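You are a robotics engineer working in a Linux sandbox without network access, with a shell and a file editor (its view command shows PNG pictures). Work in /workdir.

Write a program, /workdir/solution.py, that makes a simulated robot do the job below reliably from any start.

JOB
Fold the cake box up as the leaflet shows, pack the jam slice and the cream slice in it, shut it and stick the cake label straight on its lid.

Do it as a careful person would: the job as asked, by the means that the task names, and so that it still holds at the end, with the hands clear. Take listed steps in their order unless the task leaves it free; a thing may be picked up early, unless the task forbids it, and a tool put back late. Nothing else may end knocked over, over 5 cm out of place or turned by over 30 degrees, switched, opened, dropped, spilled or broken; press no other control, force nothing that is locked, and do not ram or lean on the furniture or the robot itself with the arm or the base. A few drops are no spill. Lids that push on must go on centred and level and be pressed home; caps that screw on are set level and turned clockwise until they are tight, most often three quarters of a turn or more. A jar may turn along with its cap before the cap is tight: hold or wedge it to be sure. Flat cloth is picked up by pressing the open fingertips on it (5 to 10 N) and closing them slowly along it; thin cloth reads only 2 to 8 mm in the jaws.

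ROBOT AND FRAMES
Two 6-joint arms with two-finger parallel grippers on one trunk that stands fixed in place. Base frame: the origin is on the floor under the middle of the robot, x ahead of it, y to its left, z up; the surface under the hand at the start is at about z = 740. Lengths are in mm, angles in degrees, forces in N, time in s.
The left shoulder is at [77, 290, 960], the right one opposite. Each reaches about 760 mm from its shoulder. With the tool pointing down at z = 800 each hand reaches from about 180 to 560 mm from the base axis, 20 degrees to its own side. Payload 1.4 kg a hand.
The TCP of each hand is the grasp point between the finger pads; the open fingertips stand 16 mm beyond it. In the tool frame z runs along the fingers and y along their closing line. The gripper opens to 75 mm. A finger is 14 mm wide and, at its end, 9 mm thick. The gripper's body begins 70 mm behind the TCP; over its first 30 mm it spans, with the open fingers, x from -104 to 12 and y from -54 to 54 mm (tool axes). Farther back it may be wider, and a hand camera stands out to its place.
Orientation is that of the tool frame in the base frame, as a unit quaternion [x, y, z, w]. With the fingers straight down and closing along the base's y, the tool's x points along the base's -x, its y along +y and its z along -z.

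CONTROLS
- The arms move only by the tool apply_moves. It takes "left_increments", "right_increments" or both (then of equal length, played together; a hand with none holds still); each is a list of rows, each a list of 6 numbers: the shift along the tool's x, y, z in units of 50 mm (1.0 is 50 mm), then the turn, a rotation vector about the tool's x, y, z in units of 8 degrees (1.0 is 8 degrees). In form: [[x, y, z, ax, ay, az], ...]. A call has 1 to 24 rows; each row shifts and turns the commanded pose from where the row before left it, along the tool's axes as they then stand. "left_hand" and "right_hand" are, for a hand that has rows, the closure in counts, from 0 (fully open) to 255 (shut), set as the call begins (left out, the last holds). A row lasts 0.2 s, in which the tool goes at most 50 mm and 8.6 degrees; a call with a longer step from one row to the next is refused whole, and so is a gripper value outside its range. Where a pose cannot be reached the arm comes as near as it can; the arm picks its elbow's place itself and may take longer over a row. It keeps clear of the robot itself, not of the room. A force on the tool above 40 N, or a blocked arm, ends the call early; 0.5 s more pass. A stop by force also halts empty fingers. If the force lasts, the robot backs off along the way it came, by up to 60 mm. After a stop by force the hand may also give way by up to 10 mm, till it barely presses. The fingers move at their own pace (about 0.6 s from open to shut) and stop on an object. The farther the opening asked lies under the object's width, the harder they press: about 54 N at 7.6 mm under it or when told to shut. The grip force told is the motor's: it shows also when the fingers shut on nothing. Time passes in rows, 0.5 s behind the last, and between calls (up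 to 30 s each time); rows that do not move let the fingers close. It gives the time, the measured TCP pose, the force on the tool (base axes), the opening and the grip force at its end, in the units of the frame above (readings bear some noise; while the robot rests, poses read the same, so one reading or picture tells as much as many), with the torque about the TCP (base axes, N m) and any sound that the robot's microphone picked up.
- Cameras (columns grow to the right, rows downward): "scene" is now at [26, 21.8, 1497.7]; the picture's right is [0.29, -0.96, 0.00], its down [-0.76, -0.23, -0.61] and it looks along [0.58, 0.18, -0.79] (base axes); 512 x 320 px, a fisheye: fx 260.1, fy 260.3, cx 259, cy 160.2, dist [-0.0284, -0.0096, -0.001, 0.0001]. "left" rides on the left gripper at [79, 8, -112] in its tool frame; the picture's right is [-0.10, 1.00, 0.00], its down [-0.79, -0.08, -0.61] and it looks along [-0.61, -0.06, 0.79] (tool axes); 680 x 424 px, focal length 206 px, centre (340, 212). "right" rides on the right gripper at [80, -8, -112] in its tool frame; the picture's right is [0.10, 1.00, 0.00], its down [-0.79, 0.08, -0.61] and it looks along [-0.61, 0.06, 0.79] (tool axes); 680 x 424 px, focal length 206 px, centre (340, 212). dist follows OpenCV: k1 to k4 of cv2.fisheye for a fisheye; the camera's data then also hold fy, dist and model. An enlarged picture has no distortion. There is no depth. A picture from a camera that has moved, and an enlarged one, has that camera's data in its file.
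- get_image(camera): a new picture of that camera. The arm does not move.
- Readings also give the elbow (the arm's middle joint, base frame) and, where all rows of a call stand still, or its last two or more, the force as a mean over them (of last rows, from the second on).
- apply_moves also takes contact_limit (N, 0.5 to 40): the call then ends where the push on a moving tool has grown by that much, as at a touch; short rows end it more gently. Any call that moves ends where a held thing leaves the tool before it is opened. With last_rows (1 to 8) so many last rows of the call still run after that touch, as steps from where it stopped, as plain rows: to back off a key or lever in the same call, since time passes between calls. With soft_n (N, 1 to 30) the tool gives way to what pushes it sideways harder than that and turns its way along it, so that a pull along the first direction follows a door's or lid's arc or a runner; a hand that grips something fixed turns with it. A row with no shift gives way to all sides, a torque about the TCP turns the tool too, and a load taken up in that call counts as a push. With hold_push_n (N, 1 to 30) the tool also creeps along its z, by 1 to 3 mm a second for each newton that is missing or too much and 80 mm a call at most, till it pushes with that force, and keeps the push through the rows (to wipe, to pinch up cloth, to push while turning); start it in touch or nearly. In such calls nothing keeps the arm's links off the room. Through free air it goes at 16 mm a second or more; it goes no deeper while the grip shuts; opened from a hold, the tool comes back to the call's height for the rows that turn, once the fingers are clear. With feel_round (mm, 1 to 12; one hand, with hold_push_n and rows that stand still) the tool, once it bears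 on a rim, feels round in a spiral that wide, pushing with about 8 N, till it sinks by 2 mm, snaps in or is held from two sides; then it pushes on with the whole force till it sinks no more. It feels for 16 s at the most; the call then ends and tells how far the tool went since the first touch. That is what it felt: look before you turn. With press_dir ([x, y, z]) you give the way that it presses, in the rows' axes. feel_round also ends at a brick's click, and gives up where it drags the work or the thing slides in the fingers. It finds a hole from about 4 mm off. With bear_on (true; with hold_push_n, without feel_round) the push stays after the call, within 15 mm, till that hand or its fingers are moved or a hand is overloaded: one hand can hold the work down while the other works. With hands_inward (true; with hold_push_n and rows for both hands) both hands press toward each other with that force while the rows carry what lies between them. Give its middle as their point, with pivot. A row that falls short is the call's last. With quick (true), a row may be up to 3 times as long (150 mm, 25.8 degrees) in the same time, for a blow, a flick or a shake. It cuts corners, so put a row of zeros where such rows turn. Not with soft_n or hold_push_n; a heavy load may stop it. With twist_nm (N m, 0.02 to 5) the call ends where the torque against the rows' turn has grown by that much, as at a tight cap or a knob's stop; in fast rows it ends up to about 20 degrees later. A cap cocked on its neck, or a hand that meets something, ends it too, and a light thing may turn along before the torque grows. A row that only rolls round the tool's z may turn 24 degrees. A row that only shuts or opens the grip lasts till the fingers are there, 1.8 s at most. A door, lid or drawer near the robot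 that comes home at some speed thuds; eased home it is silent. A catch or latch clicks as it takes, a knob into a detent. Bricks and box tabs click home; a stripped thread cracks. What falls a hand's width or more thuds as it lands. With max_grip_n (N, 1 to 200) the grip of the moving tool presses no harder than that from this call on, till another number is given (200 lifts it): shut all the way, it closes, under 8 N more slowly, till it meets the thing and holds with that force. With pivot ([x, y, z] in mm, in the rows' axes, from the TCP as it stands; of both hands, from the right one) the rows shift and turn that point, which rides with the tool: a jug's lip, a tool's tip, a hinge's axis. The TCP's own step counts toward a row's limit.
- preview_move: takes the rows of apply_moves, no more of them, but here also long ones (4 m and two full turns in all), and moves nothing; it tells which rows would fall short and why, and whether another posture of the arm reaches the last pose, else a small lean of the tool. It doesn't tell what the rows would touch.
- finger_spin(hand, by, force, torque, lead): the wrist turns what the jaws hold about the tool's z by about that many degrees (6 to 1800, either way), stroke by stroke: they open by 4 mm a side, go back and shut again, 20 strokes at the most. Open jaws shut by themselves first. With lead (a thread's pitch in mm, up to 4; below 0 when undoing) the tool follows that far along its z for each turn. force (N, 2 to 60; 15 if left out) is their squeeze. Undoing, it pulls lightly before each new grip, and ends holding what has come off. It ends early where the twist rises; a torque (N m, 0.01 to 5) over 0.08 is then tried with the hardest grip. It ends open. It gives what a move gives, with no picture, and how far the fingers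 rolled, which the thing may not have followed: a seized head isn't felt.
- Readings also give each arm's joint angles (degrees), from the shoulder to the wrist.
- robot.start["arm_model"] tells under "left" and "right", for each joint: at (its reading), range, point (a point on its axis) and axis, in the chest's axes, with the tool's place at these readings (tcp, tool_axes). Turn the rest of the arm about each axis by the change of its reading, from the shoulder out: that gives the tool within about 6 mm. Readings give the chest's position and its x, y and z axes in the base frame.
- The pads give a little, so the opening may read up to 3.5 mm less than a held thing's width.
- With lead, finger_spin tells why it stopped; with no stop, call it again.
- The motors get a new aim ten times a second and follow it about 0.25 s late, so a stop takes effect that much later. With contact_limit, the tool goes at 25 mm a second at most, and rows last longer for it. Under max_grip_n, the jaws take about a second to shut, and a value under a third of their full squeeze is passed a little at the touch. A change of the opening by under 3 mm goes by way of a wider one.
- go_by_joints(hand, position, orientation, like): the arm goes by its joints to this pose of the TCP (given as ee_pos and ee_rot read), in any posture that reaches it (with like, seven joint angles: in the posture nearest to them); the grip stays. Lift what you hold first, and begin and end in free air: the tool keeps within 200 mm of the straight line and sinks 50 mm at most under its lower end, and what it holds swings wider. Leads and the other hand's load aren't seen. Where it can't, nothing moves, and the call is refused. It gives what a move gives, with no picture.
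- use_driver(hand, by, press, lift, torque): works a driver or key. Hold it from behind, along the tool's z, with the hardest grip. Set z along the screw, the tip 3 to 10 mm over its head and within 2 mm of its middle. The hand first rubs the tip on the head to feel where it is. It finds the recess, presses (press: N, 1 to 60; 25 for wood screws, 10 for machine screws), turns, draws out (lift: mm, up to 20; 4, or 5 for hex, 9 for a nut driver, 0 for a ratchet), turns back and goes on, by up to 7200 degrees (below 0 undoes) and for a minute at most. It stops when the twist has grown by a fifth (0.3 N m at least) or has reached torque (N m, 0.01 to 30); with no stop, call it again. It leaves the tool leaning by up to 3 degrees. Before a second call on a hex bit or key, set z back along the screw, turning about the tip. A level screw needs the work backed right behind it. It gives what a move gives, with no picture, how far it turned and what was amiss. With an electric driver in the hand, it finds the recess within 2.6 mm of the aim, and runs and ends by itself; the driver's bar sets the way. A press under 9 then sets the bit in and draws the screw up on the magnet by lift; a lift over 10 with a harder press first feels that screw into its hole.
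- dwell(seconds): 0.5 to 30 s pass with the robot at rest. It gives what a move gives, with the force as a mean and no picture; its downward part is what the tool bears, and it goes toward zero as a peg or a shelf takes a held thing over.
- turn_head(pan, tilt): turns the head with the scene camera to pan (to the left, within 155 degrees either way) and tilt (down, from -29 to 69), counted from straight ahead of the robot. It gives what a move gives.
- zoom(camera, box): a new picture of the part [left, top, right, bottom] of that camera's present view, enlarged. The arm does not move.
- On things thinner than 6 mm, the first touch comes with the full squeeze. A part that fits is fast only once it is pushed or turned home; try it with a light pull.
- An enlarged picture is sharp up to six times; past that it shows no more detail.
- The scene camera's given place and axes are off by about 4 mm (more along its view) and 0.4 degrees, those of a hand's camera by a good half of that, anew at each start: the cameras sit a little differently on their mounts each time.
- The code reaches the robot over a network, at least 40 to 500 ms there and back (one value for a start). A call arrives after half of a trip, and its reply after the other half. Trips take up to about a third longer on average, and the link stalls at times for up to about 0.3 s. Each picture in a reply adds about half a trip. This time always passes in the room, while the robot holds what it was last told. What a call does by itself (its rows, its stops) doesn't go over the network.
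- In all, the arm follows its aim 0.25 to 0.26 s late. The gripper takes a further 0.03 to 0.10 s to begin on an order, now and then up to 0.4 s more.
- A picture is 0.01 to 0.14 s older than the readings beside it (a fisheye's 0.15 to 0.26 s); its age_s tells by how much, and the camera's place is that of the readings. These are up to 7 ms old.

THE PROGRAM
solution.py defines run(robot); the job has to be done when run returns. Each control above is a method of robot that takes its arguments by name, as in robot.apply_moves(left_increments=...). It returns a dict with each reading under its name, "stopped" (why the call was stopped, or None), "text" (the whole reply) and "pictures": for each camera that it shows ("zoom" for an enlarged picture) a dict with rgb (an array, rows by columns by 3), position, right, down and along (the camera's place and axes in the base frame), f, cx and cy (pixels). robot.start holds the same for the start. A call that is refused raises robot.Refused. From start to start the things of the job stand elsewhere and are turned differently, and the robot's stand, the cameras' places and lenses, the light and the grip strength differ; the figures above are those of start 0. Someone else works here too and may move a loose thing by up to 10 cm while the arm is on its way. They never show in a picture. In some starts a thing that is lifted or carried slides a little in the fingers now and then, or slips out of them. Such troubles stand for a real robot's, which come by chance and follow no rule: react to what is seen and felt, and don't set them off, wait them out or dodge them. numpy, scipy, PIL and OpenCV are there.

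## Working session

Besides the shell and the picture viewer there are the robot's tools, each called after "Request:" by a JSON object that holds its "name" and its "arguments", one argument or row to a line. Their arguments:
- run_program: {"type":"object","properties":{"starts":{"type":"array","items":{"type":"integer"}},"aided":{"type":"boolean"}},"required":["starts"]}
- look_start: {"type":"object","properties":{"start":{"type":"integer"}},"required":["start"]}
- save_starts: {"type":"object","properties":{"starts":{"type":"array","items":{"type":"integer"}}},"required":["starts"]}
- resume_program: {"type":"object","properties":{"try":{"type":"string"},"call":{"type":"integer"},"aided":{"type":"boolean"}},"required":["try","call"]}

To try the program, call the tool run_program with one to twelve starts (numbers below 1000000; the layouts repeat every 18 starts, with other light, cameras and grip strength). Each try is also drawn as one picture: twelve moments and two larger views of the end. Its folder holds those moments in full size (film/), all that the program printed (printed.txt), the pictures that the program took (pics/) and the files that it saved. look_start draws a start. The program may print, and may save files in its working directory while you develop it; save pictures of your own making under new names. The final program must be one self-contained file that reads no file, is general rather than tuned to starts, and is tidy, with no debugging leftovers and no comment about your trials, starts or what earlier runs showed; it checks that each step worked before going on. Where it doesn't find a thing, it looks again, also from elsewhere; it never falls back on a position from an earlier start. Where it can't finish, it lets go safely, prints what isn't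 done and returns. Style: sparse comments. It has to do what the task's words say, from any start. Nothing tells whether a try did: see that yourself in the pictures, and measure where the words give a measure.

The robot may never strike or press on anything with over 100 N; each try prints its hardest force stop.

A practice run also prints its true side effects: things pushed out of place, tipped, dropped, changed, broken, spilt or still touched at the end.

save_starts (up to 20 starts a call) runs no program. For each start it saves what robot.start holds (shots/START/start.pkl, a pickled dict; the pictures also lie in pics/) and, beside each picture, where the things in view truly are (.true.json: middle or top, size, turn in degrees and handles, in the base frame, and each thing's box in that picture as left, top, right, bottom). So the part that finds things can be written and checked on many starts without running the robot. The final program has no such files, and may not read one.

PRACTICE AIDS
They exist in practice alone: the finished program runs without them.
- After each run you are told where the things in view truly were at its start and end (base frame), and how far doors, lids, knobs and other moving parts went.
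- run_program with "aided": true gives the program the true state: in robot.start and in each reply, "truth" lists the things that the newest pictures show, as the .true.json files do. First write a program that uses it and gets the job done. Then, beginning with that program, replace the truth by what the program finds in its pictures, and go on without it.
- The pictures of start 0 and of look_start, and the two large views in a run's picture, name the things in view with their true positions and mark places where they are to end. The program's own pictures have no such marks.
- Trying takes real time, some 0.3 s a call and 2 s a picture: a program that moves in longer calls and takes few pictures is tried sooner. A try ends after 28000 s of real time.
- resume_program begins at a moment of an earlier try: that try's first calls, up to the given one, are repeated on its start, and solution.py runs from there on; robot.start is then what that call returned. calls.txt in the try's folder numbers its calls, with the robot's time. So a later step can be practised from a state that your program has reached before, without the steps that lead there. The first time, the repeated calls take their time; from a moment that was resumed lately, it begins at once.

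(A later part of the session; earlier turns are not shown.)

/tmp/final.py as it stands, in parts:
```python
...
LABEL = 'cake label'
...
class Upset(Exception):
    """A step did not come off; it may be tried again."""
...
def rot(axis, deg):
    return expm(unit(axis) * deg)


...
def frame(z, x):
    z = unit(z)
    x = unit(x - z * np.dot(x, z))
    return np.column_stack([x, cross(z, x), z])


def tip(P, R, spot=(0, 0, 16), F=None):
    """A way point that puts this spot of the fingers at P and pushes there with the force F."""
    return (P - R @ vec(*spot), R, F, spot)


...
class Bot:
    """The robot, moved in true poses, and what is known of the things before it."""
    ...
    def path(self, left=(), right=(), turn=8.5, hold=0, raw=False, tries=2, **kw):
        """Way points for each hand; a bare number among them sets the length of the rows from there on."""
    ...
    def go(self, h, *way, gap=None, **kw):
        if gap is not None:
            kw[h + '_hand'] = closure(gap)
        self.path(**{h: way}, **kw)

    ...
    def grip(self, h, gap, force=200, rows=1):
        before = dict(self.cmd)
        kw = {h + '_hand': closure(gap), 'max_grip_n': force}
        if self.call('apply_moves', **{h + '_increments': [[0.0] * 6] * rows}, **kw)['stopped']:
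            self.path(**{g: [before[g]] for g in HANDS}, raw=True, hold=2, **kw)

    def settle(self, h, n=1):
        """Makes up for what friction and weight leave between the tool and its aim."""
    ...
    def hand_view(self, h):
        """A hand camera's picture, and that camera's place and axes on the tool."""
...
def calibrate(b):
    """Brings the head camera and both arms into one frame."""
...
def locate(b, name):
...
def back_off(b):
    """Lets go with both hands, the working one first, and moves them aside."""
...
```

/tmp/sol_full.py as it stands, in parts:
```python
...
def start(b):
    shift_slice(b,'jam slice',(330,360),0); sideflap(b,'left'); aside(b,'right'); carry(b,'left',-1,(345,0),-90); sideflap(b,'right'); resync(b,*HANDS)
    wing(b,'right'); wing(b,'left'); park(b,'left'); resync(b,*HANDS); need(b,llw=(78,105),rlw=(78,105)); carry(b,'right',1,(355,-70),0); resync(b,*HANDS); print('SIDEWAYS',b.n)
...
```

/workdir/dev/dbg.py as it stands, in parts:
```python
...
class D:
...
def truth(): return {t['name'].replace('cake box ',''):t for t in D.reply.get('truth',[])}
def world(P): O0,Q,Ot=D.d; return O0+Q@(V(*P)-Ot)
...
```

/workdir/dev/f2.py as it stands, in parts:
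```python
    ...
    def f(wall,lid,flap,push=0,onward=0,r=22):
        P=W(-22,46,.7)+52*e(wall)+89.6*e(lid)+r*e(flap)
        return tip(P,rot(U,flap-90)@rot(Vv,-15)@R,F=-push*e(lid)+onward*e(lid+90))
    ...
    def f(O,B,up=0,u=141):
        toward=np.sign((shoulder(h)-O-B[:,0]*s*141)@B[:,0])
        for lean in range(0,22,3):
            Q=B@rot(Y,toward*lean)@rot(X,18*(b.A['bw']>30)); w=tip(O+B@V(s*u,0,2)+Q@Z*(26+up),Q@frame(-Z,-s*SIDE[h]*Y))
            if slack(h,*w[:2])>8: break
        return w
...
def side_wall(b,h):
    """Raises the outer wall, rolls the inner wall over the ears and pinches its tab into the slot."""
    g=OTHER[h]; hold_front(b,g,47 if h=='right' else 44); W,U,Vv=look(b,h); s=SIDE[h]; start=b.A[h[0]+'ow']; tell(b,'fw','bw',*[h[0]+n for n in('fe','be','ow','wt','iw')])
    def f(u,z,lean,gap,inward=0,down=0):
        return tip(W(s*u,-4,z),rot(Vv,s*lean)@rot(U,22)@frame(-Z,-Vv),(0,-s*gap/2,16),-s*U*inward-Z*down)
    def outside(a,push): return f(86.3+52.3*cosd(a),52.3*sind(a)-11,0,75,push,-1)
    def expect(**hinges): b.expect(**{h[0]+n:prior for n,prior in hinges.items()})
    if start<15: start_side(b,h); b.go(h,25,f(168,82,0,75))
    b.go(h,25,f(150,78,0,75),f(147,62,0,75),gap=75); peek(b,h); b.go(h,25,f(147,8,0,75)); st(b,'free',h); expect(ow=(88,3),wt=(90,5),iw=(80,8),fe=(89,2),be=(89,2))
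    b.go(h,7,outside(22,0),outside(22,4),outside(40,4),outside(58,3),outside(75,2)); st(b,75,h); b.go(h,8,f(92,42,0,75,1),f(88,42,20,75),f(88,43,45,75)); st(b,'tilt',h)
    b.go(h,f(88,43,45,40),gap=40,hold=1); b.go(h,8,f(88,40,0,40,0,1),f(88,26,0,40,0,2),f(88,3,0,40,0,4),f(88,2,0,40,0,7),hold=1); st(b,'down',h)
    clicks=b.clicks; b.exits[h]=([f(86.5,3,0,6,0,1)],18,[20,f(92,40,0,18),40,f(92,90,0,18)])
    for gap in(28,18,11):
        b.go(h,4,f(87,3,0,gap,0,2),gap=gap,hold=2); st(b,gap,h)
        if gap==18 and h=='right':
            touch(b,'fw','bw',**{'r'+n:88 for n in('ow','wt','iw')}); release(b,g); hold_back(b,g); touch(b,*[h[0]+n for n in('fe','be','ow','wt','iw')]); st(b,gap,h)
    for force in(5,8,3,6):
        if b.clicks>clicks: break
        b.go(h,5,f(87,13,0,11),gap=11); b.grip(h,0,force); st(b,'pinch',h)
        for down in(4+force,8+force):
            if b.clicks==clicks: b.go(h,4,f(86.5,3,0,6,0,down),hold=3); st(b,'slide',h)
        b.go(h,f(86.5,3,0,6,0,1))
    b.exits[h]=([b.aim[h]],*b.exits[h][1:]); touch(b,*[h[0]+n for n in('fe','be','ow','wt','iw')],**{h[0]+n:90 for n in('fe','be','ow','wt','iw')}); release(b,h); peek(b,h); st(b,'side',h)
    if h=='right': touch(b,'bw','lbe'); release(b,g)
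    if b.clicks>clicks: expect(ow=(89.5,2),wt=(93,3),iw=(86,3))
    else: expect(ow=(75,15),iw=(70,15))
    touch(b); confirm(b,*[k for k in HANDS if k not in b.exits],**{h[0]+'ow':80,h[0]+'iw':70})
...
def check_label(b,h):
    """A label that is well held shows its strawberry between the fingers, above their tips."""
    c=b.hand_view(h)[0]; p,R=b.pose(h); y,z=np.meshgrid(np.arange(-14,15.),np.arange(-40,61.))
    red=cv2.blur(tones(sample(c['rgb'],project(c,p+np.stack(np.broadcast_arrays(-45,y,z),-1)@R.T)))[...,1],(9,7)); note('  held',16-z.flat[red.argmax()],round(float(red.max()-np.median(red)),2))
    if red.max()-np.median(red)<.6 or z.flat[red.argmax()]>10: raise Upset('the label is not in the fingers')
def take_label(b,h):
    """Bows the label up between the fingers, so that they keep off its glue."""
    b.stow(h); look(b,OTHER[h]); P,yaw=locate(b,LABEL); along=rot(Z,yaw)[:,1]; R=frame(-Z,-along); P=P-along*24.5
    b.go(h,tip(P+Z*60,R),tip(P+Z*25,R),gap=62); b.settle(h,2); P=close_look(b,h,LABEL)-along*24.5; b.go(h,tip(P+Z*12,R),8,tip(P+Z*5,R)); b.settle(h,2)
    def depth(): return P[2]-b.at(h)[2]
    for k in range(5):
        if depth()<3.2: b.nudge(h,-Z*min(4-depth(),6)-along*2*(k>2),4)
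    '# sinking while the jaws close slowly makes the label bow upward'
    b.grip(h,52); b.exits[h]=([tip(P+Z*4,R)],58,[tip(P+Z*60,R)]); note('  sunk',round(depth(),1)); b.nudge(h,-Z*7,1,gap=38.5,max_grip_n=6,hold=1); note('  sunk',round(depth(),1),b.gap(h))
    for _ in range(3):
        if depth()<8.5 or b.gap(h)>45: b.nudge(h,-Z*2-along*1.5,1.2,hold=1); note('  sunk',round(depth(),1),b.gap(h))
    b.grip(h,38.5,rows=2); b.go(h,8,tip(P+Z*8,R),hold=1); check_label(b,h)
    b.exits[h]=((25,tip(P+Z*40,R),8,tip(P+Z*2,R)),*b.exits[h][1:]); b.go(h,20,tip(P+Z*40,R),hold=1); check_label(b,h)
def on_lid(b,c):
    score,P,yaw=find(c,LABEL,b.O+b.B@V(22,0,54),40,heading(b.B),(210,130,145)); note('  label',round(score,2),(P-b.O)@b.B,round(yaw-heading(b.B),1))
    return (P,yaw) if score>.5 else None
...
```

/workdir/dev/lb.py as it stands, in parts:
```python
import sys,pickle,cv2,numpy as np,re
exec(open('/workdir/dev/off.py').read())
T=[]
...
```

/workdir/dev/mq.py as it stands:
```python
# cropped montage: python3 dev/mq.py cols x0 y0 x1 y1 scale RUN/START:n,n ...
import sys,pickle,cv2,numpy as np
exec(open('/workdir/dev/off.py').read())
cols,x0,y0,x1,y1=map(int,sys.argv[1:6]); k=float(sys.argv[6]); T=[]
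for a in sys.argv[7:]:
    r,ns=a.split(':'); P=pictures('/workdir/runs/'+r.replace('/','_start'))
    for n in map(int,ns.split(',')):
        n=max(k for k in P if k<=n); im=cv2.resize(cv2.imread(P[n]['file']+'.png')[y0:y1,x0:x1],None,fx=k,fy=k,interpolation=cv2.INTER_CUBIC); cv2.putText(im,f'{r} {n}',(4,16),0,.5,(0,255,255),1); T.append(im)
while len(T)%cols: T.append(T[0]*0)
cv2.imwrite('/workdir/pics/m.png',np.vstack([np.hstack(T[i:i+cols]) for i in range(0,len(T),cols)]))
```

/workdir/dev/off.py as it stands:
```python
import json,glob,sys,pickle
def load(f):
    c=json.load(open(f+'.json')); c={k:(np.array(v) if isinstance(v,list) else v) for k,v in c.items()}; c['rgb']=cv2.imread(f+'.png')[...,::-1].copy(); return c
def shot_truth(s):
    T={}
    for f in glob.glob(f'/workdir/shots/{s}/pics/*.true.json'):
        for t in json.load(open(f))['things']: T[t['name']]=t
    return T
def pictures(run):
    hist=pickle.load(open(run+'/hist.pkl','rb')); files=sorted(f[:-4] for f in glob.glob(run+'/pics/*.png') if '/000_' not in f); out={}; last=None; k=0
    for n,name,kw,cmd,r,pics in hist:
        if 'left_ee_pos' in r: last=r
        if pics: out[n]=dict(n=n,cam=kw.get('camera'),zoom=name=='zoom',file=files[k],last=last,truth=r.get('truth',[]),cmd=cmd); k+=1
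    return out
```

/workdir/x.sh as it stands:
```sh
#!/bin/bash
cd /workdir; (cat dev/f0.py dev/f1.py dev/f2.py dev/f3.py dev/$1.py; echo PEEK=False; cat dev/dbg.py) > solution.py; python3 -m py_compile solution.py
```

View /workdir/pics/m.png

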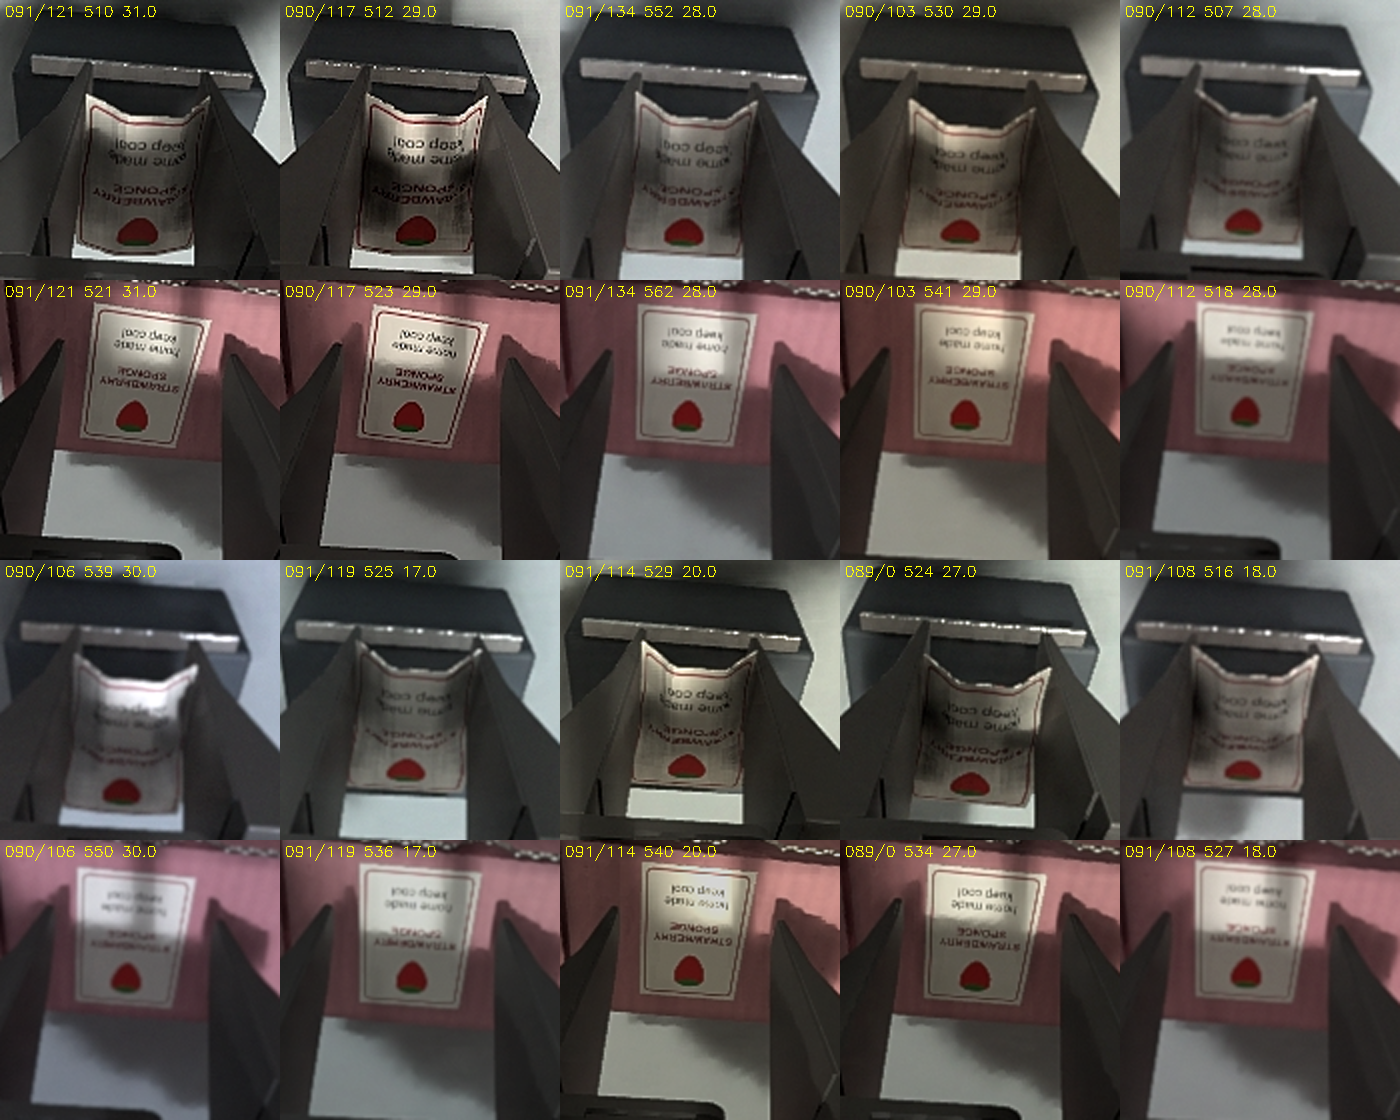

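```bash
cd /workdir; cat > /tmp/p.py <<'E'
import sys; sys.path.insert(0,'/workdir/dev'); from ed import Ed
with Ed('f2.py') as e:
    e.sub("f(88,26,0,40,0,2),f(88,3,0,40,0,4),f(88,2,0,40,0,7),hold=1)","f(88,26,0,40,0,2),f(88,9,0,40,0,3),3.5,f(88,3,0,40,0,4),f(88,2,0,40,0,7),hold=1)")
    e.sub("raise Upset('the label is not in the fingers')\n","raise Upset('the label is not in the fingers')\n    return 16-z.flat[red.argmax()]\n")
    e.sub("b.go(h,20,tip(P+Z*40,R),hold=1); check_label(b,h)\n","b.go(h,20,tip(P+Z*40,R),hold=1)\n    return check_label(b,h)\n")
E
python3 /tmp/p.py; cat > dev/e63.py <<'E'
def lab(b):
    t=truth().get(LABEL); return (world(t['centre']),t['yaw'],t['tilt']) if t else None
def run(robot):
    b=Bot(robot); calibrate(b); home,yaw0=locate(b,LABEL); h='right'; k0=int(abs(robot.start['left_ee_pos'][0])*10); count={True:k0,False:k0}
    for n in range(16):
        try: held=take_label(b,h)
        except Upset as e:
            print('T miss',e); back_off(b)
            if 'seen' in str(e): break
            continue
        high=held>24; count[high]+=1; kind='ABC'[count[high]%3] if high else 'AB'[count[high]%2]
        along=rot(Z,yaw0)[:,1]; U=rot(Z,yaw0)[:,0]; R=frame(-Z,-along); lean=(held-19)*(kind=='C'); Q=home-along*(26+.25*lean)+Z*2; R=rot(U,-lean)@R; spot=(-7.5,0,16); Q=Q+along*7.5
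        b.go(h,20,tip(Q+Z*22,R,spot)); b.settle(h,2); b.go(h,8,tip(Q,R,spot),hold=1); b.settle(h); b.hand_view(h); before=lab(b); del b.exits[h]
        for gap in((48,58) if kind=='A' else(43,46.5,50,58)): b.grip(h,gap,rows=2)
        b.go(h,10,tip(Q+Z*30,R,spot),hold=1); b.hand_view(h); after=lab(b)
        if before and after: print('T',kind,held,'turn',after[1]-before[1],'at',np.round((after[0]-home)@rot(Z,yaw0)),'tilt',before[2],after[2],'yaw',after[1]-round(yaw0),'call',D.n)
        b.go(h,tip(Q+Z*70,R,spot))
E
./x.sh e63
```

```text
(no output)
```

Request:
{"name": "run_program", "arguments": {
  "starts": [117,121,103,106,112,134],
  "aided": true
}}

```text
start 117: the program ran to its end; ended at 571 s after 539 calls; force stops 0; side effects: none; picture: runs/092_start117/film.png
truly, at the start (base frame, mm): cake box middle [426.0, -101.0, 741.0], turned -87.0 degrees; jam slice middle [325.0, 173.0, 753.0], turned 31.0 degrees; cake box inside top [430.0, -101.0, 742.0], turned -87.0 degrees; cream slice middle [491.0, 178.0, 753.0], turned 36.0 degrees; cake label middle [411.0, -347.0, 815.0], turned -123.0 degrees; cake box left inner wall middle [417.0, 67.0, 741.0], turned to -0.0 degrees (shut 90.0, open 0.0); cake box left front ear middle [350.0, -2.0, 741.0], turned to -0.0 degrees (shut 90.0, open 0.0); cake box left wall top middle [419.0, 39.0, 741.0], turned to -0.0 degrees (shut 90.0, open 0.0); cake box left outer wall middle [420.0, 11.0, 741.0], turned to 0.0 degrees (shut 90.0, open 0.0); cake box front wall middle [354.0, -105.0, 741.0], turned to 0.0 degrees (shut 90.0, open 0.0); cake box right front ear middle [361.0, -208.0, 741.0], turned to -0.0 degrees (shut 90.0, open 0.0); cake box left back ear middle [491.0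, 6.0, 741.0], turned to 0.0 degrees (shut 90.0, open 0.0); cake box right outer wall middle [432.0, -213.0, 741.0], turned to 0.0 degrees (shut 90.0, open 0.0); cake box right wall top middle [433.0, -241.0, 741.0], turned to -0.0 degrees (shut 90.0, open 0.0); cake box right inner wall middle [435.0, -269.0, 741.0], turned to -0.0 degrees (shut 90.0, open 0.0); cake box left lid wing middle [565.0, 3.0, 741.0], turned to 0.0 degrees (shut 90.0, open 0.0)
truly, at the end (base frame, mm): cake box middle [426.0, -101.0, 741.0], turned -87.0 degrees; jam slice middle [325.0, 173.0, 753.0], turned 31.0 degrees; cake box inside top [430.0, -101.0, 742.0], turned -87.0 degrees; cream slice middle [491.0, 178.0, 753.0], turned 36.0 degrees; cake label middle [407.0, -343.0, 815.0], turned -124.0 degrees; cake box right front ear middle [361.0, -208.0, 741.0], turned to -0.0 degrees (shut 90.0, open 0.0); cake box right inner wall middle [435.0, -269.0, 741.0], turned to -0.0 degrees (shut 90.0, open 0.0); label feeder middle [451.0, -374.0, 777.0], turned -123.0 degrees; cake box right wall top middle [433.0, -241.0, 741.0], turned to -0.0 degrees (shut 90.0, open 0.0); cake box right outer wall middle [432.0, -213.0, 741.0], turned to 0.0 degrees (shut 90.0, open 0.0); cake box front wall middle [354.0, -105.0, 741.0], turned to 0.0 degrees (shut 90.0, open 0.0); cake box right back ear middle [502.0, -200.0, 741.0], turned to 0.0 degrees (shut 90.0, open 0.0); cake box left inner wall middle [417.0, 67.0, 741.0], turned to -0.0 degrees (shut 90.0, open 0.0); cake box back wall middle [498.0, -97.0, 741.0], turned to -0.0 degrees (shut 90.0, open 0.0); cake box left wall top middle [419.0, 39.0, 741.0], turned to -0.0 degrees (shut 90.0, open 0.0); cake box left front ear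 middle [350.0, -2.0, 741.0], turned to -0.0 degrees (shut 90.0, open 0.0)
truly, parts that move: cake box left inner wall turns from 90 (shut) to 0 (open) degrees: -0 at the start, -0 to -0 on the way, -0 at the end; cake box left front ear turns from 90 (shut) to 0 (open) degrees: -0 at the start, -0 to -0 on the way, -0 at the end; cake box left wall top turns from 90 (shut) to 0 (open) degrees: -0 at the start, -0 to -0 on the way, -0 at the end; cake box left outer wall turns from 90 (shut) to 0 (open) degrees: 0 at the start, 0 to 0 on the way, 0 at the end; cake box front wall turns from 90 (shut) to 0 (open) degrees: 0 at the start, 0 to 0 on the way, 0 at the end; cake box right front ear turns from 90 (shut) to 0 (open) degrees: -0 at the start, -0 to -0 on the way, -0 at the end; cake box left back ear turns from 90 (shut) to 0 (open) degrees: 0 at the start, 0 to 0 on the way, 0 at the end; cake box right outer wall turns from 90 (shut) to 0 (open) degrees: 0 at the start, 0 to 0 on the way, 0 at the end
539; 571;

start 121: the program ran to its end; ended at 586 s after 527 calls; force stops 0; side effects: none; picture: runs/092_start121/film.png
truly, at the start (base frame, mm): cake box middle [466.0, -9.0, 741.0], turned -108.0 degrees; jam slice middle [516.0, 182.0, 755.0], turned 4.0 degrees; cake box inside top [470.0, -10.0, 742.0], turned -108.0 degrees; cream slice middle [400.0, 182.0, 753.0], turned 41.0 degrees; cake label middle [414.0, -450.0, 815.0], turned -68.0 degrees; cake box right front ear middle [368.0, -85.0, 741.0], turned to -0.0 degrees (shut 90.0, open 0.0); cake box right inner wall middle [414.0, -169.0, 741.0], turned to -0.0 degrees (shut 90.0, open 0.0); cake box right wall top middle [423.0, -142.0, 741.0], turned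 to -0.0 degrees (shut 90.0, open 0.0); cake box right outer wall middle [432.0, -116.0, 741.0], turned to -0.0 degrees (shut 90.0, open 0.0); cake box left front ear middle [432.0, 111.0, 741.0], turned to -0.0 degrees (shut 90.0, open 0.0); cake box front wall middle [398.0, 13.0, 741.0], turned to 0.0 degrees (shut 90.0, open 0.0); cake box right back ear middle [501.0, -129.0, 741.0], turned to 0.0 degrees (shut 90.0, open 0.0); cake box left outer wall middle [501.0, 97.0, 741.0], turned to 0.0 degrees (shut 90.0, open 0.0); cake box left wall top middle [510.0, 124.0, 741.0], turned to -0.0 degrees (shut 90.0, open 0.0); cake box left inner wall middle [518.0, 151.0, 741.0], turned to -0.0 degrees (shut 90.0, open 0.0); cake box back wall middle [535.0, -31.0, 741.0], turned to -0.0 degrees (shut 90.0, open 0.0)
truly, at the end (base frame, mm): cake box middle [466.0, -9.0, 741.0], turned -108.0 degrees; jam slice middle [516.0, 182.0, 755.0], turned 4.0 degrees; cake box inside top [470.0, -10.0, 742.0], turned -108.0 degrees; cream slice middle [400.0, 182.0, 753.0], turned 41.0 degrees; cake label middle [413.0, -454.0, 815.0], turned -68.0 degrees; label feeder middle [459.0, -432.0, 777.0], turned -68.0 degrees; cake box left front ear middle [432.0, 111.0, 741.0], turned to -0.0 degrees (shut 90.0, open 0.0); cake box left inner wall middle [518.0, 151.0, 741.0], turned to -0.0 degrees (shut 90.0, open 0.0); cake box left wall top middle [510.0, 124.0, 741.0], turned to -0.0 degrees (shut 90.0, open 0.0); cake box left outer wall middle [501.0, 97.0, 741.0], turned to 0.0 degrees (shut 90.0, open 0.0); cake box right inner wall middle [414.0, -169.0, 741.0], turned to -0.0 degrees (shut 90.0, open 0.0); cake box front wall middle [398.0, 13.0, 741.0], turned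 to 0.0 degrees (shut 90.0, open 0.0); cake box right wall top middle [423.0, -142.0, 741.0], turned to -0.0 degrees (shut 90.0, open 0.0); cake box right outer wall middle [432.0, -116.0, 741.0], turned to -0.0 degrees (shut 90.0, open 0.0); cake box right back ear middle [501.0, -129.0, 741.0], turned to 0.0 degrees (shut 90.0, open 0.0); cake box left back ear middle [565.0, 67.0, 741.0], turned to 0.0 degrees (shut 90.0, open 0.0)
truly, parts that move: cake box right front ear turns from 90 (shut) to 0 (open) degrees: -0 at the start, -0 to -0 on the way, -0 at the end; cake box right inner wall turns from 90 (shut) to 0 (open) degrees: -0 at the start, -0 to -0 on the way, -0 at the end; cake box right wall top turns from 90 (shut) to 0 (open) degrees: -0 at the start, -0 to -0 on the way, -0 at the end; cake box right outer wall turns from 90 (shut) to 0 (open) degrees: -0 at the start, -0 to -0 on the way, -0 at the end; cake box left front ear turns from 90 (shut) to 0 (open) degrees: -0 at the start, -0 to -0 on the way, -0 at the end; cake box front wall turns from 90 (shut) to 0 (open) degrees: 0 at the start, 0 to 0 on the way, 0 at the end; cake box right back ear turns from 90 (shut) to 0 (open) degrees: 0 at the start, 0 to 0 on the way, 0 at the end; cake box left outer wall turns from 90 (shut) to 0 (open) degrees: 0 at the start, 0 to 0 on the way, 0 at the end
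527; 585;

start 103: the program ran to its end; ended at 616 s after 546 calls; force stops 0; side effects: none; picture: runs/092_start103/film.png
truly, at the start (base frame, mm): cake box middle [466.0, -9.0, 741.0], turned -108.0 degrees; jam slice middle [516.0, 182.0, 755.0], turned 4.0 degrees; cake box inside top [470.0, -10.0, 742.0], turned -108.0 degrees; cream slice middle [400.0, 182.0, 753.0], turned 41.0 degrees; cake label middle [414.0, -450.0, 815.0], turned -68.0 degrees; cake box left front ear middle [432.0, 111.0, 741.0], turned to -0.0 degrees (shut 90.0, open 0.0); cake box front wall middle [398.0, 13.0, 741.0], turned to 0.0 degrees (shut 90.0, open 0.0); cake box left outer wall middle [501.0, 97.0, 741.0], turned to 0.0 degrees (shut 90.0, open 0.0); cake box left wall top middle [510.0, 124.0, 741.0], turned to -0.0 degrees (shut 90.0, open 0.0); cake box right front ear middle [368.0, -85.0, 741.0], turned to -0.0 degrees (shut 90.0, open 0.0); cake box left inner wall middle [518.0, 151.0, 741.0], turned to -0.0 degrees (shut 90.0, open 0.0); cake box right inner wall middle [414.0, -169.0, 741.0], turned to -0.0 degrees (shut 90.0, open 0.0); cake box right wall top middle [423.0, -142.0, 741.0], turned to -0.0 degrees (shut 90.0, open 0.0); cake box right outer wall middle [432.0, -116.0, 741.0], turned to -0.0 degrees (shut 90.0, open 0.0); cake box left back ear middle [565.0, 67.0, 741.0], turned to 0.0 degrees (shut 90.0, open 0.0); cake box back wall middle [535.0, -31.0, 741.0], turned to -0.0 degrees (shut 90.0, open 0.0)
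truly, at the end (base frame, mm): cake box middle [466.0, -9.0, 741.0], turned -108.0 degrees; jam slice middle [516.0, 182.0, 755.0], turned 4.0 degrees; cake box inside top [470.0, -10.0, 742.0], turned -108.0 degrees; cream slice middle [400.0, 182.0, 753.0], turned 41.0 degrees; cake label middle [410.0, -453.0, 815.0], turned -67.0 degrees; label feeder middle [459.0, -433.0, 777.0], turned -68.0 degrees; cake box left front ear middle [432.0, 111.0, 741.0], turned to -0.0 degrees (shut 90.0, open 0.0); cake box left inner wall middle [518.0, 151.0, 741.0], turned to -0.0 degrees (shut 90.0, open 0.0); cake box left wall top middle [510.0, 124.0, 741.0], turned to -0.0 degrees (shut 90.0, open 0.0); cake box left outer wall middle [501.0, 97.0, 741.0], turned to 0.0 degrees (shut 90.0, open 0.0); cake box right inner wall middle [414.0, -169.0, 741.0], turned to -0.0 degrees (shut 90.0, open 0.0); cake box front wall middle [398.0, 13.0, 741.0], turned to 0.0 degrees (shut 90.0, open 0.0); cake box right wall top middle [423.0, -142.0, 741.0], turned to -0.0 degrees (shut 90.0, open 0.0); cake box right outer wall middle [432.0, -116.0, 741.0], turned to -0.0 degrees (shut 90.0, open 0.0); cake box right back ear middle [501.0, -129.0, 741.0], turned to 0.0 degrees (shut 90.0, open 0.0); cake box left back ear middle [565.0, 67.0, 741.0], turned to 0.0 degrees (shut 90.0, open 0.0)
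truly, parts that move: cake box left front ear turns from 90 (shut) to 0 (open) degrees: -0 at the start, -0 to -0 on the way, -0 at the end; cake box front wall turns from 90 (shut) to 0 (open) degrees: 0 at the start, 0 to 0 on the way, 0 at the end; cake box left outer wall turns from 90 (shut) to 0 (open) degrees: 0 at the start, 0 to 0 on the way, 0 at the end; cake box left wall top turns from 90 (shut) to 0 (open) degrees: -0 at the start, -0 to -0 on the way, -0 at the end; cake box right front ear turns from 90 (shut) to 0 (open) degrees: -0 at the start, -0 to -0 on the way, -0 at the end; cake box left inner wall turns from 90 (shut) to 0 (open) degrees: -0 at the start, -0 to -0 on the way, -0 at the end; cake box right inner wall turns from 90 (shut) to 0 (open) degrees: -0 at the start, -0 to -0 on the way, -0 at the end; cake box right wall top turns from 90 (shut) to 0 (open) degrees: -0 at the start, -0 to -0 on the way, -0 at the end
546; 615;

start 106: the program ran to its end; ended at 421 s after 385 calls; force stops 0; side effects: bx label is still touched; picture: runs/092_start106/film.png
truly, at the start (base frame, mm): cake box middle [403.0, 99.0, 741.0], turned -80.0 degrees; jam slice middle [377.0, 354.0, 753.0], turned 61.0 degrees; cake box inside top [407.0, 100.0, 742.0], turned -80.0 degrees; cream slice middle [541.0, 383.0, 753.0], turned 16.0 degrees; cake label middle [378.0, -337.0, 815.0], turned -83.0 degrees; cake box right front ear middle [353.0, -15.0, 741.0], turned to -0.0 degrees (shut 90.0, open 0.0); cake box front wall middle [333.0, 86.0, 741.0], turned to 0.0 degrees (shut 90.0, open 0.0); cake box right outer wall middle [423.0, -11.0, 741.0], turned to -0.0 degrees (shut 90.0, open 0.0); cake box right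 wall top middle [428.0, -39.0, 741.0], turned to -0.0 degrees (shut 90.0, open 0.0); cake box right inner wall middle [433.0, -66.0, 741.0], turned to -0.0 degrees (shut 90.0, open 0.0); cake box left inner wall middle [373.0, 264.0, 741.0], turned to -0.0 degrees (shut 90.0, open 0.0); cake box left front ear middle [316.0, 188.0, 741.0], turned to -0.0 degrees (shut 90.0, open 0.0); cake box left wall top middle [378.0, 237.0, 741.0], turned to -0.0 degrees (shut 90.0, open 0.0); cake box left outer wall middle [383.0, 209.0, 741.0], turned to -0.0 degrees (shut 90.0, open 0.0); cake box right back ear middle [491.0, 10.0, 741.0], turned to 0.0 degrees (shut 90.0, open 0.0); cake box left back ear middle [454.0, 213.0, 741.0], turned to 0.0 degrees (shut 90.0, open 0.0)
truly, at the end (base frame, mm): cake box middle [403.0, 99.0, 741.0], turned -80.0 degrees; jam slice middle [377.0, 354.0, 753.0], turned 61.0 degrees; cake box inside top [407.0, 100.0, 742.0], turned -80.0 degrees; cream slice middle [541.0, 383.0, 753.0], turned 16.0 degrees; cake label middle [310.0, -294.0, 921.0], turned -69.0 degrees; cake box left inner wall middle [373.0, 264.0, 741.0], turned to -0.0 degrees (shut 90.0, open 0.0); label feeder middle [426.0, -331.0, 777.0], turned -83.0 degrees; cake box left wall top middle [378.0, 237.0, 741.0], turned to -0.0 degrees (shut 90.0, open 0.0); cake box left front ear middle [316.0, 188.0, 741.0], turned to -0.0 degrees (shut 90.0, open 0.0); cake box left outer wall middle [383.0, 209.0, 741.0], turned to -0.0 degrees (shut 90.0, open 0.0); cake box left back ear middle [454.0, 213.0, 741.0], turned to 0.0 degrees (shut 90.0, open 0.0); cake box front wall middle [333.0, 86.0, 741.0], turned to 0.0 degrees (shut 90.0, open 0.0); cake box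 left lid wing middle [528.0, 219.0, 741.0], turned to 0.0 degrees (shut 90.0, open 0.0); cake box back wall middle [474.0, 112.0, 741.0], turned to -0.0 degrees (shut 90.0, open 0.0); cake box right inner wall middle [433.0, -66.0, 741.0], turned to -0.0 degrees (shut 90.0, open 0.0); cake box right front ear middle [353.0, -15.0, 741.0], turned to -0.0 degrees (shut 90.0, open 0.0)
truly, parts that move: cake box right front ear turns from 90 (shut) to 0 (open) degrees: -0 at the start, -0 to -0 on the way, -0 at the end; cake box front wall turns from 90 (shut) to 0 (open) degrees: 0 at the start, 0 to 0 on the way, 0 at the end; cake box right outer wall turns from 90 (shut) to 0 (open) degrees: -0 at the start, -0 to -0 on the way, -0 at the end; cake box right wall top turns from 90 (shut) to 0 (open) degrees: -0 at the start, -0 to -0 on the way, -0 at the end; cake box right inner wall turns from 90 (shut) to 0 (open) degrees: -0 at the start, -0 to -0 on the way, -0 at the end; cake box left inner wall turns from 90 (shut) to 0 (open) degrees: -0 at the start, -0 to -0 on the way, -0 at the end; cake box left front ear turns from 90 (shut) to 0 (open) degrees: -0 at the start, -0 to -0 on the way, -0 at the end; cake box left wall top turns from 90 (shut) to 0 (open) degrees: -0 at the start, -0 to -0 on the way, -0 at the end
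385; 421;

start 112: the program ran to its end; ended at 626 s after 524 calls; force stops 0; side effects: none; picture: runs/092_start112/film.png
truly, at the start (base frame, mm): cake box middle [460.0, 22.0, 741.0], turned -63.0 degrees; jam slice middle [529.0, 290.0, 753.0], turned -35.0 degrees; cake box inside top [464.0, 23.0, 742.0], turned -63.0 degrees; cream slice middle [421.0, 293.0, 753.0], turned 67.0 degrees; cake label middle [502.0, -325.0, 815.0], turned -66.0 degrees; cake box left inner wall middle [385.0, 172.0, 741.0], turned to -0.0 degrees (shut 90.0, open 0.0); cake box left wall top middle [397.0, 147.0, 741.0], turned to -0.0 degrees (shut 90.0, open 0.0); cake box left outer wall middle [410.0, 122.0, 741.0], turned to -0.0 degrees (shut 90.0, open 0.0); cake box right front ear middle [443.0, -102.0, 741.0], turned to -0.0 degrees (shut 90.0, open 0.0); cake box front wall middle [396.0, -10.0, 741.0], turned to 0.0 degrees (shut 90.0, open 0.0); cake box left back ear middle [477.0, 145.0, 741.0], turned to 0.0 degrees (shut 90.0, open 0.0); cake box left front ear middle [351.0, 82.0, 741.0], turned to -0.0 degrees (shut 90.0, open 0.0); cake box left lid wing middle [545.0, 172.0, 741.0], turned to 0.0 degrees (shut 90.0, open 0.0); cake box right outer wall middle [510.0, -78.0, 741.0], turned to -0.0 degrees (shut 90.0, open 0.0); cake box right wall top middle [523.0, -104.0, 741.0], turned to -0.0 degrees (shut 90.0, open 0.0); cake box right inner wall middle [535.0, -129.0, 741.0], turned to -0.0 degrees (shut 90.0, open 0.0)
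truly, at the end (base frame, mm): cake box middle [460.0, 22.0, 741.0], turned -63.0 degrees; jam slice middle [529.0, 290.0, 753.0], turned -35.0 degrees; cake box inside top [464.0, 23.0, 742.0], turned -63.0 degrees; cream slice middle [421.0, 293.0, 753.0], turned 67.0 degrees; cake label middle [498.0, -329.0, 816.0], turned -66.0 degrees; label feeder middle [545.0, -306.0, 777.0], turned -66.0 degrees; cake box left inner wall middle [385.0, 172.0, 741.0], turned to -0.0 degrees (shut 90.0, open 0.0); cake box left wall top middle [397.0, 147.0, 741.0], turned to -0.0 degrees (shut 90.0, open 0.0); cake box right inner wall middle [535.0, -129.0, 741.0], turned to -0.0 degrees (shut 90.0, open 0.0); cake box left outer wall middle [410.0, 122.0, 741.0], turned to -0.0 degrees (shut 90.0, open 0.0); cake box left front ear middle [351.0, 82.0, 741.0], turned to -0.0 degrees (shut 90.0, open 0.0); cake box right wall top middle [523.0, -104.0, 741.0], turned to -0.0 degrees (shut 90.0, open 0.0); cake box right front ear middle [443.0, -102.0, 741.0], turned to -0.0 degrees (shut 90.0, open 0.0); cake box left back ear middle [477.0, 145.0, 741.0], turned to 0.0 degrees (shut 90.0, open 0.0); cake box right outer wall middle [510.0, -78.0, 741.0], turned to -0.0 degrees (shut 90.0, open 0.0); cake box left lid wing middle [545.0, 172.0, 741.0], turned to 0.0 degrees (shut 90.0, open 0.0)
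truly, parts that move: cake box left inner wall turns from 90 (shut) to 0 (open) degrees: -0 at the start, -0 to -0 on the way, -0 at the end; cake box left wall top turns from 90 (shut) to 0 (open) degrees: -0 at the start, -0 to -0 on the way, -0 at the end; cake box left outer wall turns from 90 (shut) to 0 (open) degrees: -0 at the start, -0 to -0 on the way, -0 at the end; cake box right front ear turns from 90 (shut) to 0 (open) degrees: -0 at the start, -0 to -0 on the way, -0 at the end; cake box front wall turns from 90 (shut) to 0 (open) degrees: 0 at the start, 0 to 0 on the way, 0 at the end; cake box left back ear turns from 90 (shut) to 0 (open) degrees: 0 at the start, 0 to 0 on the way, 0 at the end; cake box left front ear turns from 90 (shut) to 0 (open) degrees: -0 at the start, -0 to -0 on the way, -0 at the end; cake box left lid wing turns from 90 (shut) to 0 (open) degrees: 0 at the start, 0 to 0 on the way, 0 at the end
524; 626;

start 134: the program ran to its end; ended at 542 s after 534 calls; force stops 0; side effects: none; picture: runs/092_start134/film.png
truly, at the start (base frame, mm): cake box middle [346.0, -60.0, 741.0], turned -92.0 degrees; jam slice middle [418.0, 227.0, 753.0], turned 145.0 degrees; cake box inside top [350.0, -60.0, 742.0], turned -92.0 degrees; cream slice middle [318.0, 160.0, 755.0], turned 158.0 degrees; cake label middle [471.0, -385.0, 815.0], turned -67.0 degrees; cake box left inner wall middle [352.0, 108.0, 741.0], turned to -0.0 degrees (shut 90.0, open 0.0); cake box left wall top middle [351.0, 81.0, 741.0], turned to -0.0 degrees (shut 90.0, open 0.0); cake box left outer wall middle [350.0, 52.0, 741.0], turned to -0.0 degrees (shut 90.0, open 0.0); cake box left front ear middle [279.0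, 46.0, 741.0], turned to -0.0 degrees (shut 90.0, open 0.0); cake box left back ear middle [420.0, 41.0, 741.0], turned to 0.0 degrees (shut 90.0, open 0.0); cake box front wall middle [274.0, -57.0, 741.0], turned to -0.0 degrees (shut 90.0, open 0.0); cake box left lid wing middle [493.0, 31.0, 741.0], turned to 0.0 degrees (shut 90.0, open 0.0); cake box back wall middle [418.0, -62.0, 741.0], turned to -0.0 degrees (shut 90.0, open 0.0); cake box right front ear middle [272.0, -160.0, 741.0], turned to -0.0 degrees (shut 90.0, open 0.0); cake box right outer wall middle [341.0, -172.0, 741.0], turned to -0.0 degrees (shut 90.0, open 0.0); cake box right wall top middle [340.0, -200.0, 741.0], turned to -0.0 degrees (shut 90.0, open 0.0)
truly, at the end (base frame, mm): cake box middle [346.0, -60.0, 741.0], turned -92.0 degrees; jam slice middle [418.0, 227.0, 753.0], turned 145.0 degrees; cake box inside top [350.0, -60.0, 742.0], turned -92.0 degrees; cream slice middle [318.0, 160.0, 755.0], turned 158.0 degrees; cake label middle [469.0, -385.0, 817.0], turned -67.0 degrees; label feeder middle [516.0, -366.0, 777.0], turned -67.0 degrees; cake box right inner wall middle [339.0, -227.0, 741.0], turned to -0.0 degrees (shut 90.0, open 0.0); cake box left inner wall middle [352.0, 108.0, 741.0], turned to -0.0 degrees (shut 90.0, open 0.0); cake box right wall top middle [340.0, -200.0, 741.0], turned to -0.0 degrees (shut 90.0, open 0.0); cake box left wall top middle [351.0, 81.0, 741.0], turned to -0.0 degrees (shut 90.0, open 0.0); cake box right back ear middle [412.0, -165.0, 741.0], turned to 0.0 degrees (shut 90.0, open 0.0); cake box right lid wing middle [486.0, -161.0, 741.0], turned to 0.0 degrees (shut 90.0, open 0.0); cake box right outer wall middle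 [341.0, -172.0, 741.0], turned to -0.0 degrees (shut 90.0, open 0.0); cake box left outer wall middle [350.0, 52.0, 741.0], turned to -0.0 degrees (shut 90.0, open 0.0); cake box left front ear middle [279.0, 46.0, 741.0], turned to -0.0 degrees (shut 90.0, open 0.0); cake box left back ear middle [420.0, 41.0, 741.0], turned to 0.0 degrees (shut 90.0, open 0.0)
truly, parts that move: cake box left inner wall turns from 90 (shut) to 0 (open) degrees: -0 at the start, -0 to -0 on the way, -0 at the end; cake box left wall top turns from 90 (shut) to 0 (open) degrees: -0 at the start, -0 to -0 on the way, -0 at the end; cake box left outer wall turns from 90 (shut) to 0 (open) degrees: -0 at the start, -0 to -0 on the way, -0 at the end; cake box left front ear turns from 90 (shut) to 0 (open) degrees: -0 at the start, -0 to -0 on the way, -0 at the end; cake box left back ear turns from 90 (shut) to 0 (open) degrees: 0 at the start, 0 to 0 on the way, 0 at the end; cake box front wall turns from 90 (shut) to 0 (open) degrees: -0 at the start, -0 to -0 on the way, -0 at the end; cake box left lid wing turns from 90 (shut) to 0 (open) degrees: 0 at the start, 0 to 0 on the way, 0 at the end; cake box back wall turns from 90 (shut) to 0 (open) degrees: -0 at the start, -0 to -0 on the way, -0 at the end
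534; 541;
```

```bash
cd /workdir; for k in A B C; do echo -n "$k high: "; grep -h "^T $k" runs/092_start*/log.txt | awk '$3>24{printf "%s ",$5}'; echo; echo -n "$k low: "; grep -h "^T $k" runs/092_start*/log.txt | awk '$3<=24{printf "%s ",$5}'; echo; done; grep -H "^T miss" runs/092_start*/log.txt | cut -c1-80; grep -h "^T C" runs/092_start*/log.txt | head -12; tail -32 runs/092_start106/log.txt | cut -c1-160
```

```text
A high: 0.0 0.0 -4.0 0.0 0.0 0.0 -4.0 0.0 -1.0 -6.0 
A low: 0.0 0.0 -4.0 0.0 -1.0 0.0 -2.0 -1.0 1.0 -1.0 0.0 0.0 0.0 0.0 0.0 -1.0 6.0 0.0 2.0 1.0 1.0 0.0 0.0 0.0 -4.0 0.0 0.0 -3.0 -4.0 0.0 
B high: 0.0 0.0 1.0 0.0 4.0 0.0 0.0 0.0 -5.0 
B low: 0.0 0.0 -5.0 -1.0 0.0 0.0 -1.0 -1.0 0.0 0.0 0.0 0.0 0.0 0.0 0.0 0.0 0.0 1.0 0.0 0.0 0.0 0.0 -2.0 -1.0 0.0 0.0 0.0 0.0 0.0 
C high: -4.0 0.0 0.0 -3.0 -2.0 0.0 0.0 0.0 
C low: 
runs/092_start106/log.txt:T miss the label is not in the fingers
runs/092_start106/log.txt:T miss the label is not in the fingers
runs/092_start106/log.txt:T miss the label is not in the fingers
runs/092_start106/log.txt:T miss the cake label is not to be seen
runs/092_start112/log.txt:T miss the label is not in the fingers
runs/092_start117/log.txt:T miss the label is not in the fingers
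runs/092_start134/log.txt:T miss the label is not in the fingers
T C 30.0 turn -4.0 at [4. 2. 1.] tilt 24 2 yaw 0.0 call 91
T C 27.0 turn 0.0 at [2. 1. 0.] tilt 18 2 yaw -1.0 call 190
T C 25.0 turn 0.0 at [-0. -5.  0.] tilt 11 2 yaw 0.0 call 311
T C 26.0 turn -3.0 at [ 1. -4.  0.] tilt 9 1 yaw -3.0 call 352
T C 25.0 turn -2.0 at [4. 1. 0.] tilt 16 1 yaw -1.0 call 493
T C 27.0 turn 0.0 at [ 0. -2.  0.] tilt 15 2 yaw 1.0 call 93
T C 27.0 turn 0.0 at [ 0. -2.  0.] tilt 7 0 yaw 0.0 call 311
T C 28.0 turn 0.0 at [-1. -2.  0.] tilt 5 1 yaw 0.0 call 446
  held 18.0 0.9
  held 18.0 0.89
T B 18.0 turn -1.0 at [-2.  3.  0.] tilt 13 0 yaw -1.0 call 289
292 LOOK q0.89 [-0.2 -0.7] 0.0 
293 FOUND cake label 0.83 [ 377.9 -332.8  815. ] -84 [-3.4  0.8] -0.2
  close cake label 0.76 [ 0.9 -1.9  0. ] 0.3
  sunk 5.3
  sunk 10.8 38.3
  held 22.0 1.12
  held 22.0 1.12
T A 22.0 turn 1.0 at [ 0. -0.  0.] tilt 21 0 yaw -1.0 call 319
322 LOOK q0.89 [-0.2 -0.7] 0.0 
323 FOUND cake label 0.83 [ 374.8 -334.3  815. ] -84 [-3.4  1.3] -0.5
  close cake label 0.76 [ 0.9 -1.7  0. ] 0.3
  sunk 5.1
  sunk 10.3 38.3
  held 26.0 0.88
  held 26.0 0.86
T A 26.0 turn -4.0 at [0. 1. 0.] tilt 27 1 yaw -2.0 call 349
352 LOOK q0.89 [-0.2 -0.7] 0.0 
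353 FOUND cake label 0.82 [ 376.4 -334.3  815. ] -86 [-2.9  1.3] -1.2
  close cake label 0.76 [ 0.4 -1.9  0. ] 0.8
  sunk 3.4
  sunk 10.4 38.6
  held 18.0 0.57
T miss the label is not in the fingers
373 LOOK q0.89 [-0.2 -0.7] 0.0 
374 FOUND cake label 0.33 [ 314.4 -288.6  815. ] -175 [ 59.7 160.4] -11.6
376 FOUND cake label 0.33 [ 438.  -572.3  815. ] 69 [ 183.4 -123.3] 51.3
380 FOUND cake label 0.09 [ 505.  -476.5  815. ] -90 [252.4 -26.5] -65.0
384 FOUND cake label 0.16 [ 479.7 -262.8  815. ] 83 [241.1 185.3] 86.0
T miss the cake label is not to be seen
```

```bash
cd /workdir; for k in A B C; do echo -n "$k: "; grep -h "^T $k" runs/092_start*/log.txt | sed 's/.*yaw //' | awk '{printf "%d ",$1}'; echo; done; grep -h -B1 "^T miss" runs/092_start*/log.txt | grep held; grep -h "  held" runs/092_start*/log.txt | awk '{print $3}' | sort -n | head -12 | tr '\n' ' '; python3 dev/mq.py 4 200 100 480 330 1.25 092/106:357,367,380,384 092/106:337,339,307,309
```

```text
A: -1 -1 -1 -4 -1 0 -1 0 -2 -1 -1 -2 -1 0 0 0 0 0 0 -1 -1 2 -1 1 0 -1 0 -1 -1 -1 -2 -2 -1 0 0 -3 -3 -1 -6 0 
B: -1 -1 -1 -1 -2 -1 0 0 0 0 -1 0 0 0 0 0 0 0 -1 -1 1 -1 0 -1 -1 -1 -1 -1 -1 -1 -1 -1 -1 0 0 0 0 -3 
C: 0 -1 0 -3 -1 1 0 0 
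  held -6.0 1.22
  held -42.0 1.37
  held 18.0 0.57
  held -1.0 1.25
  held 30.0 0.49
  held 3.0 1.23
0.49 0.57 0.65 0.68 0.8 0.8 0.8 0.8 0.81 0.81 0.82 0.82 
```

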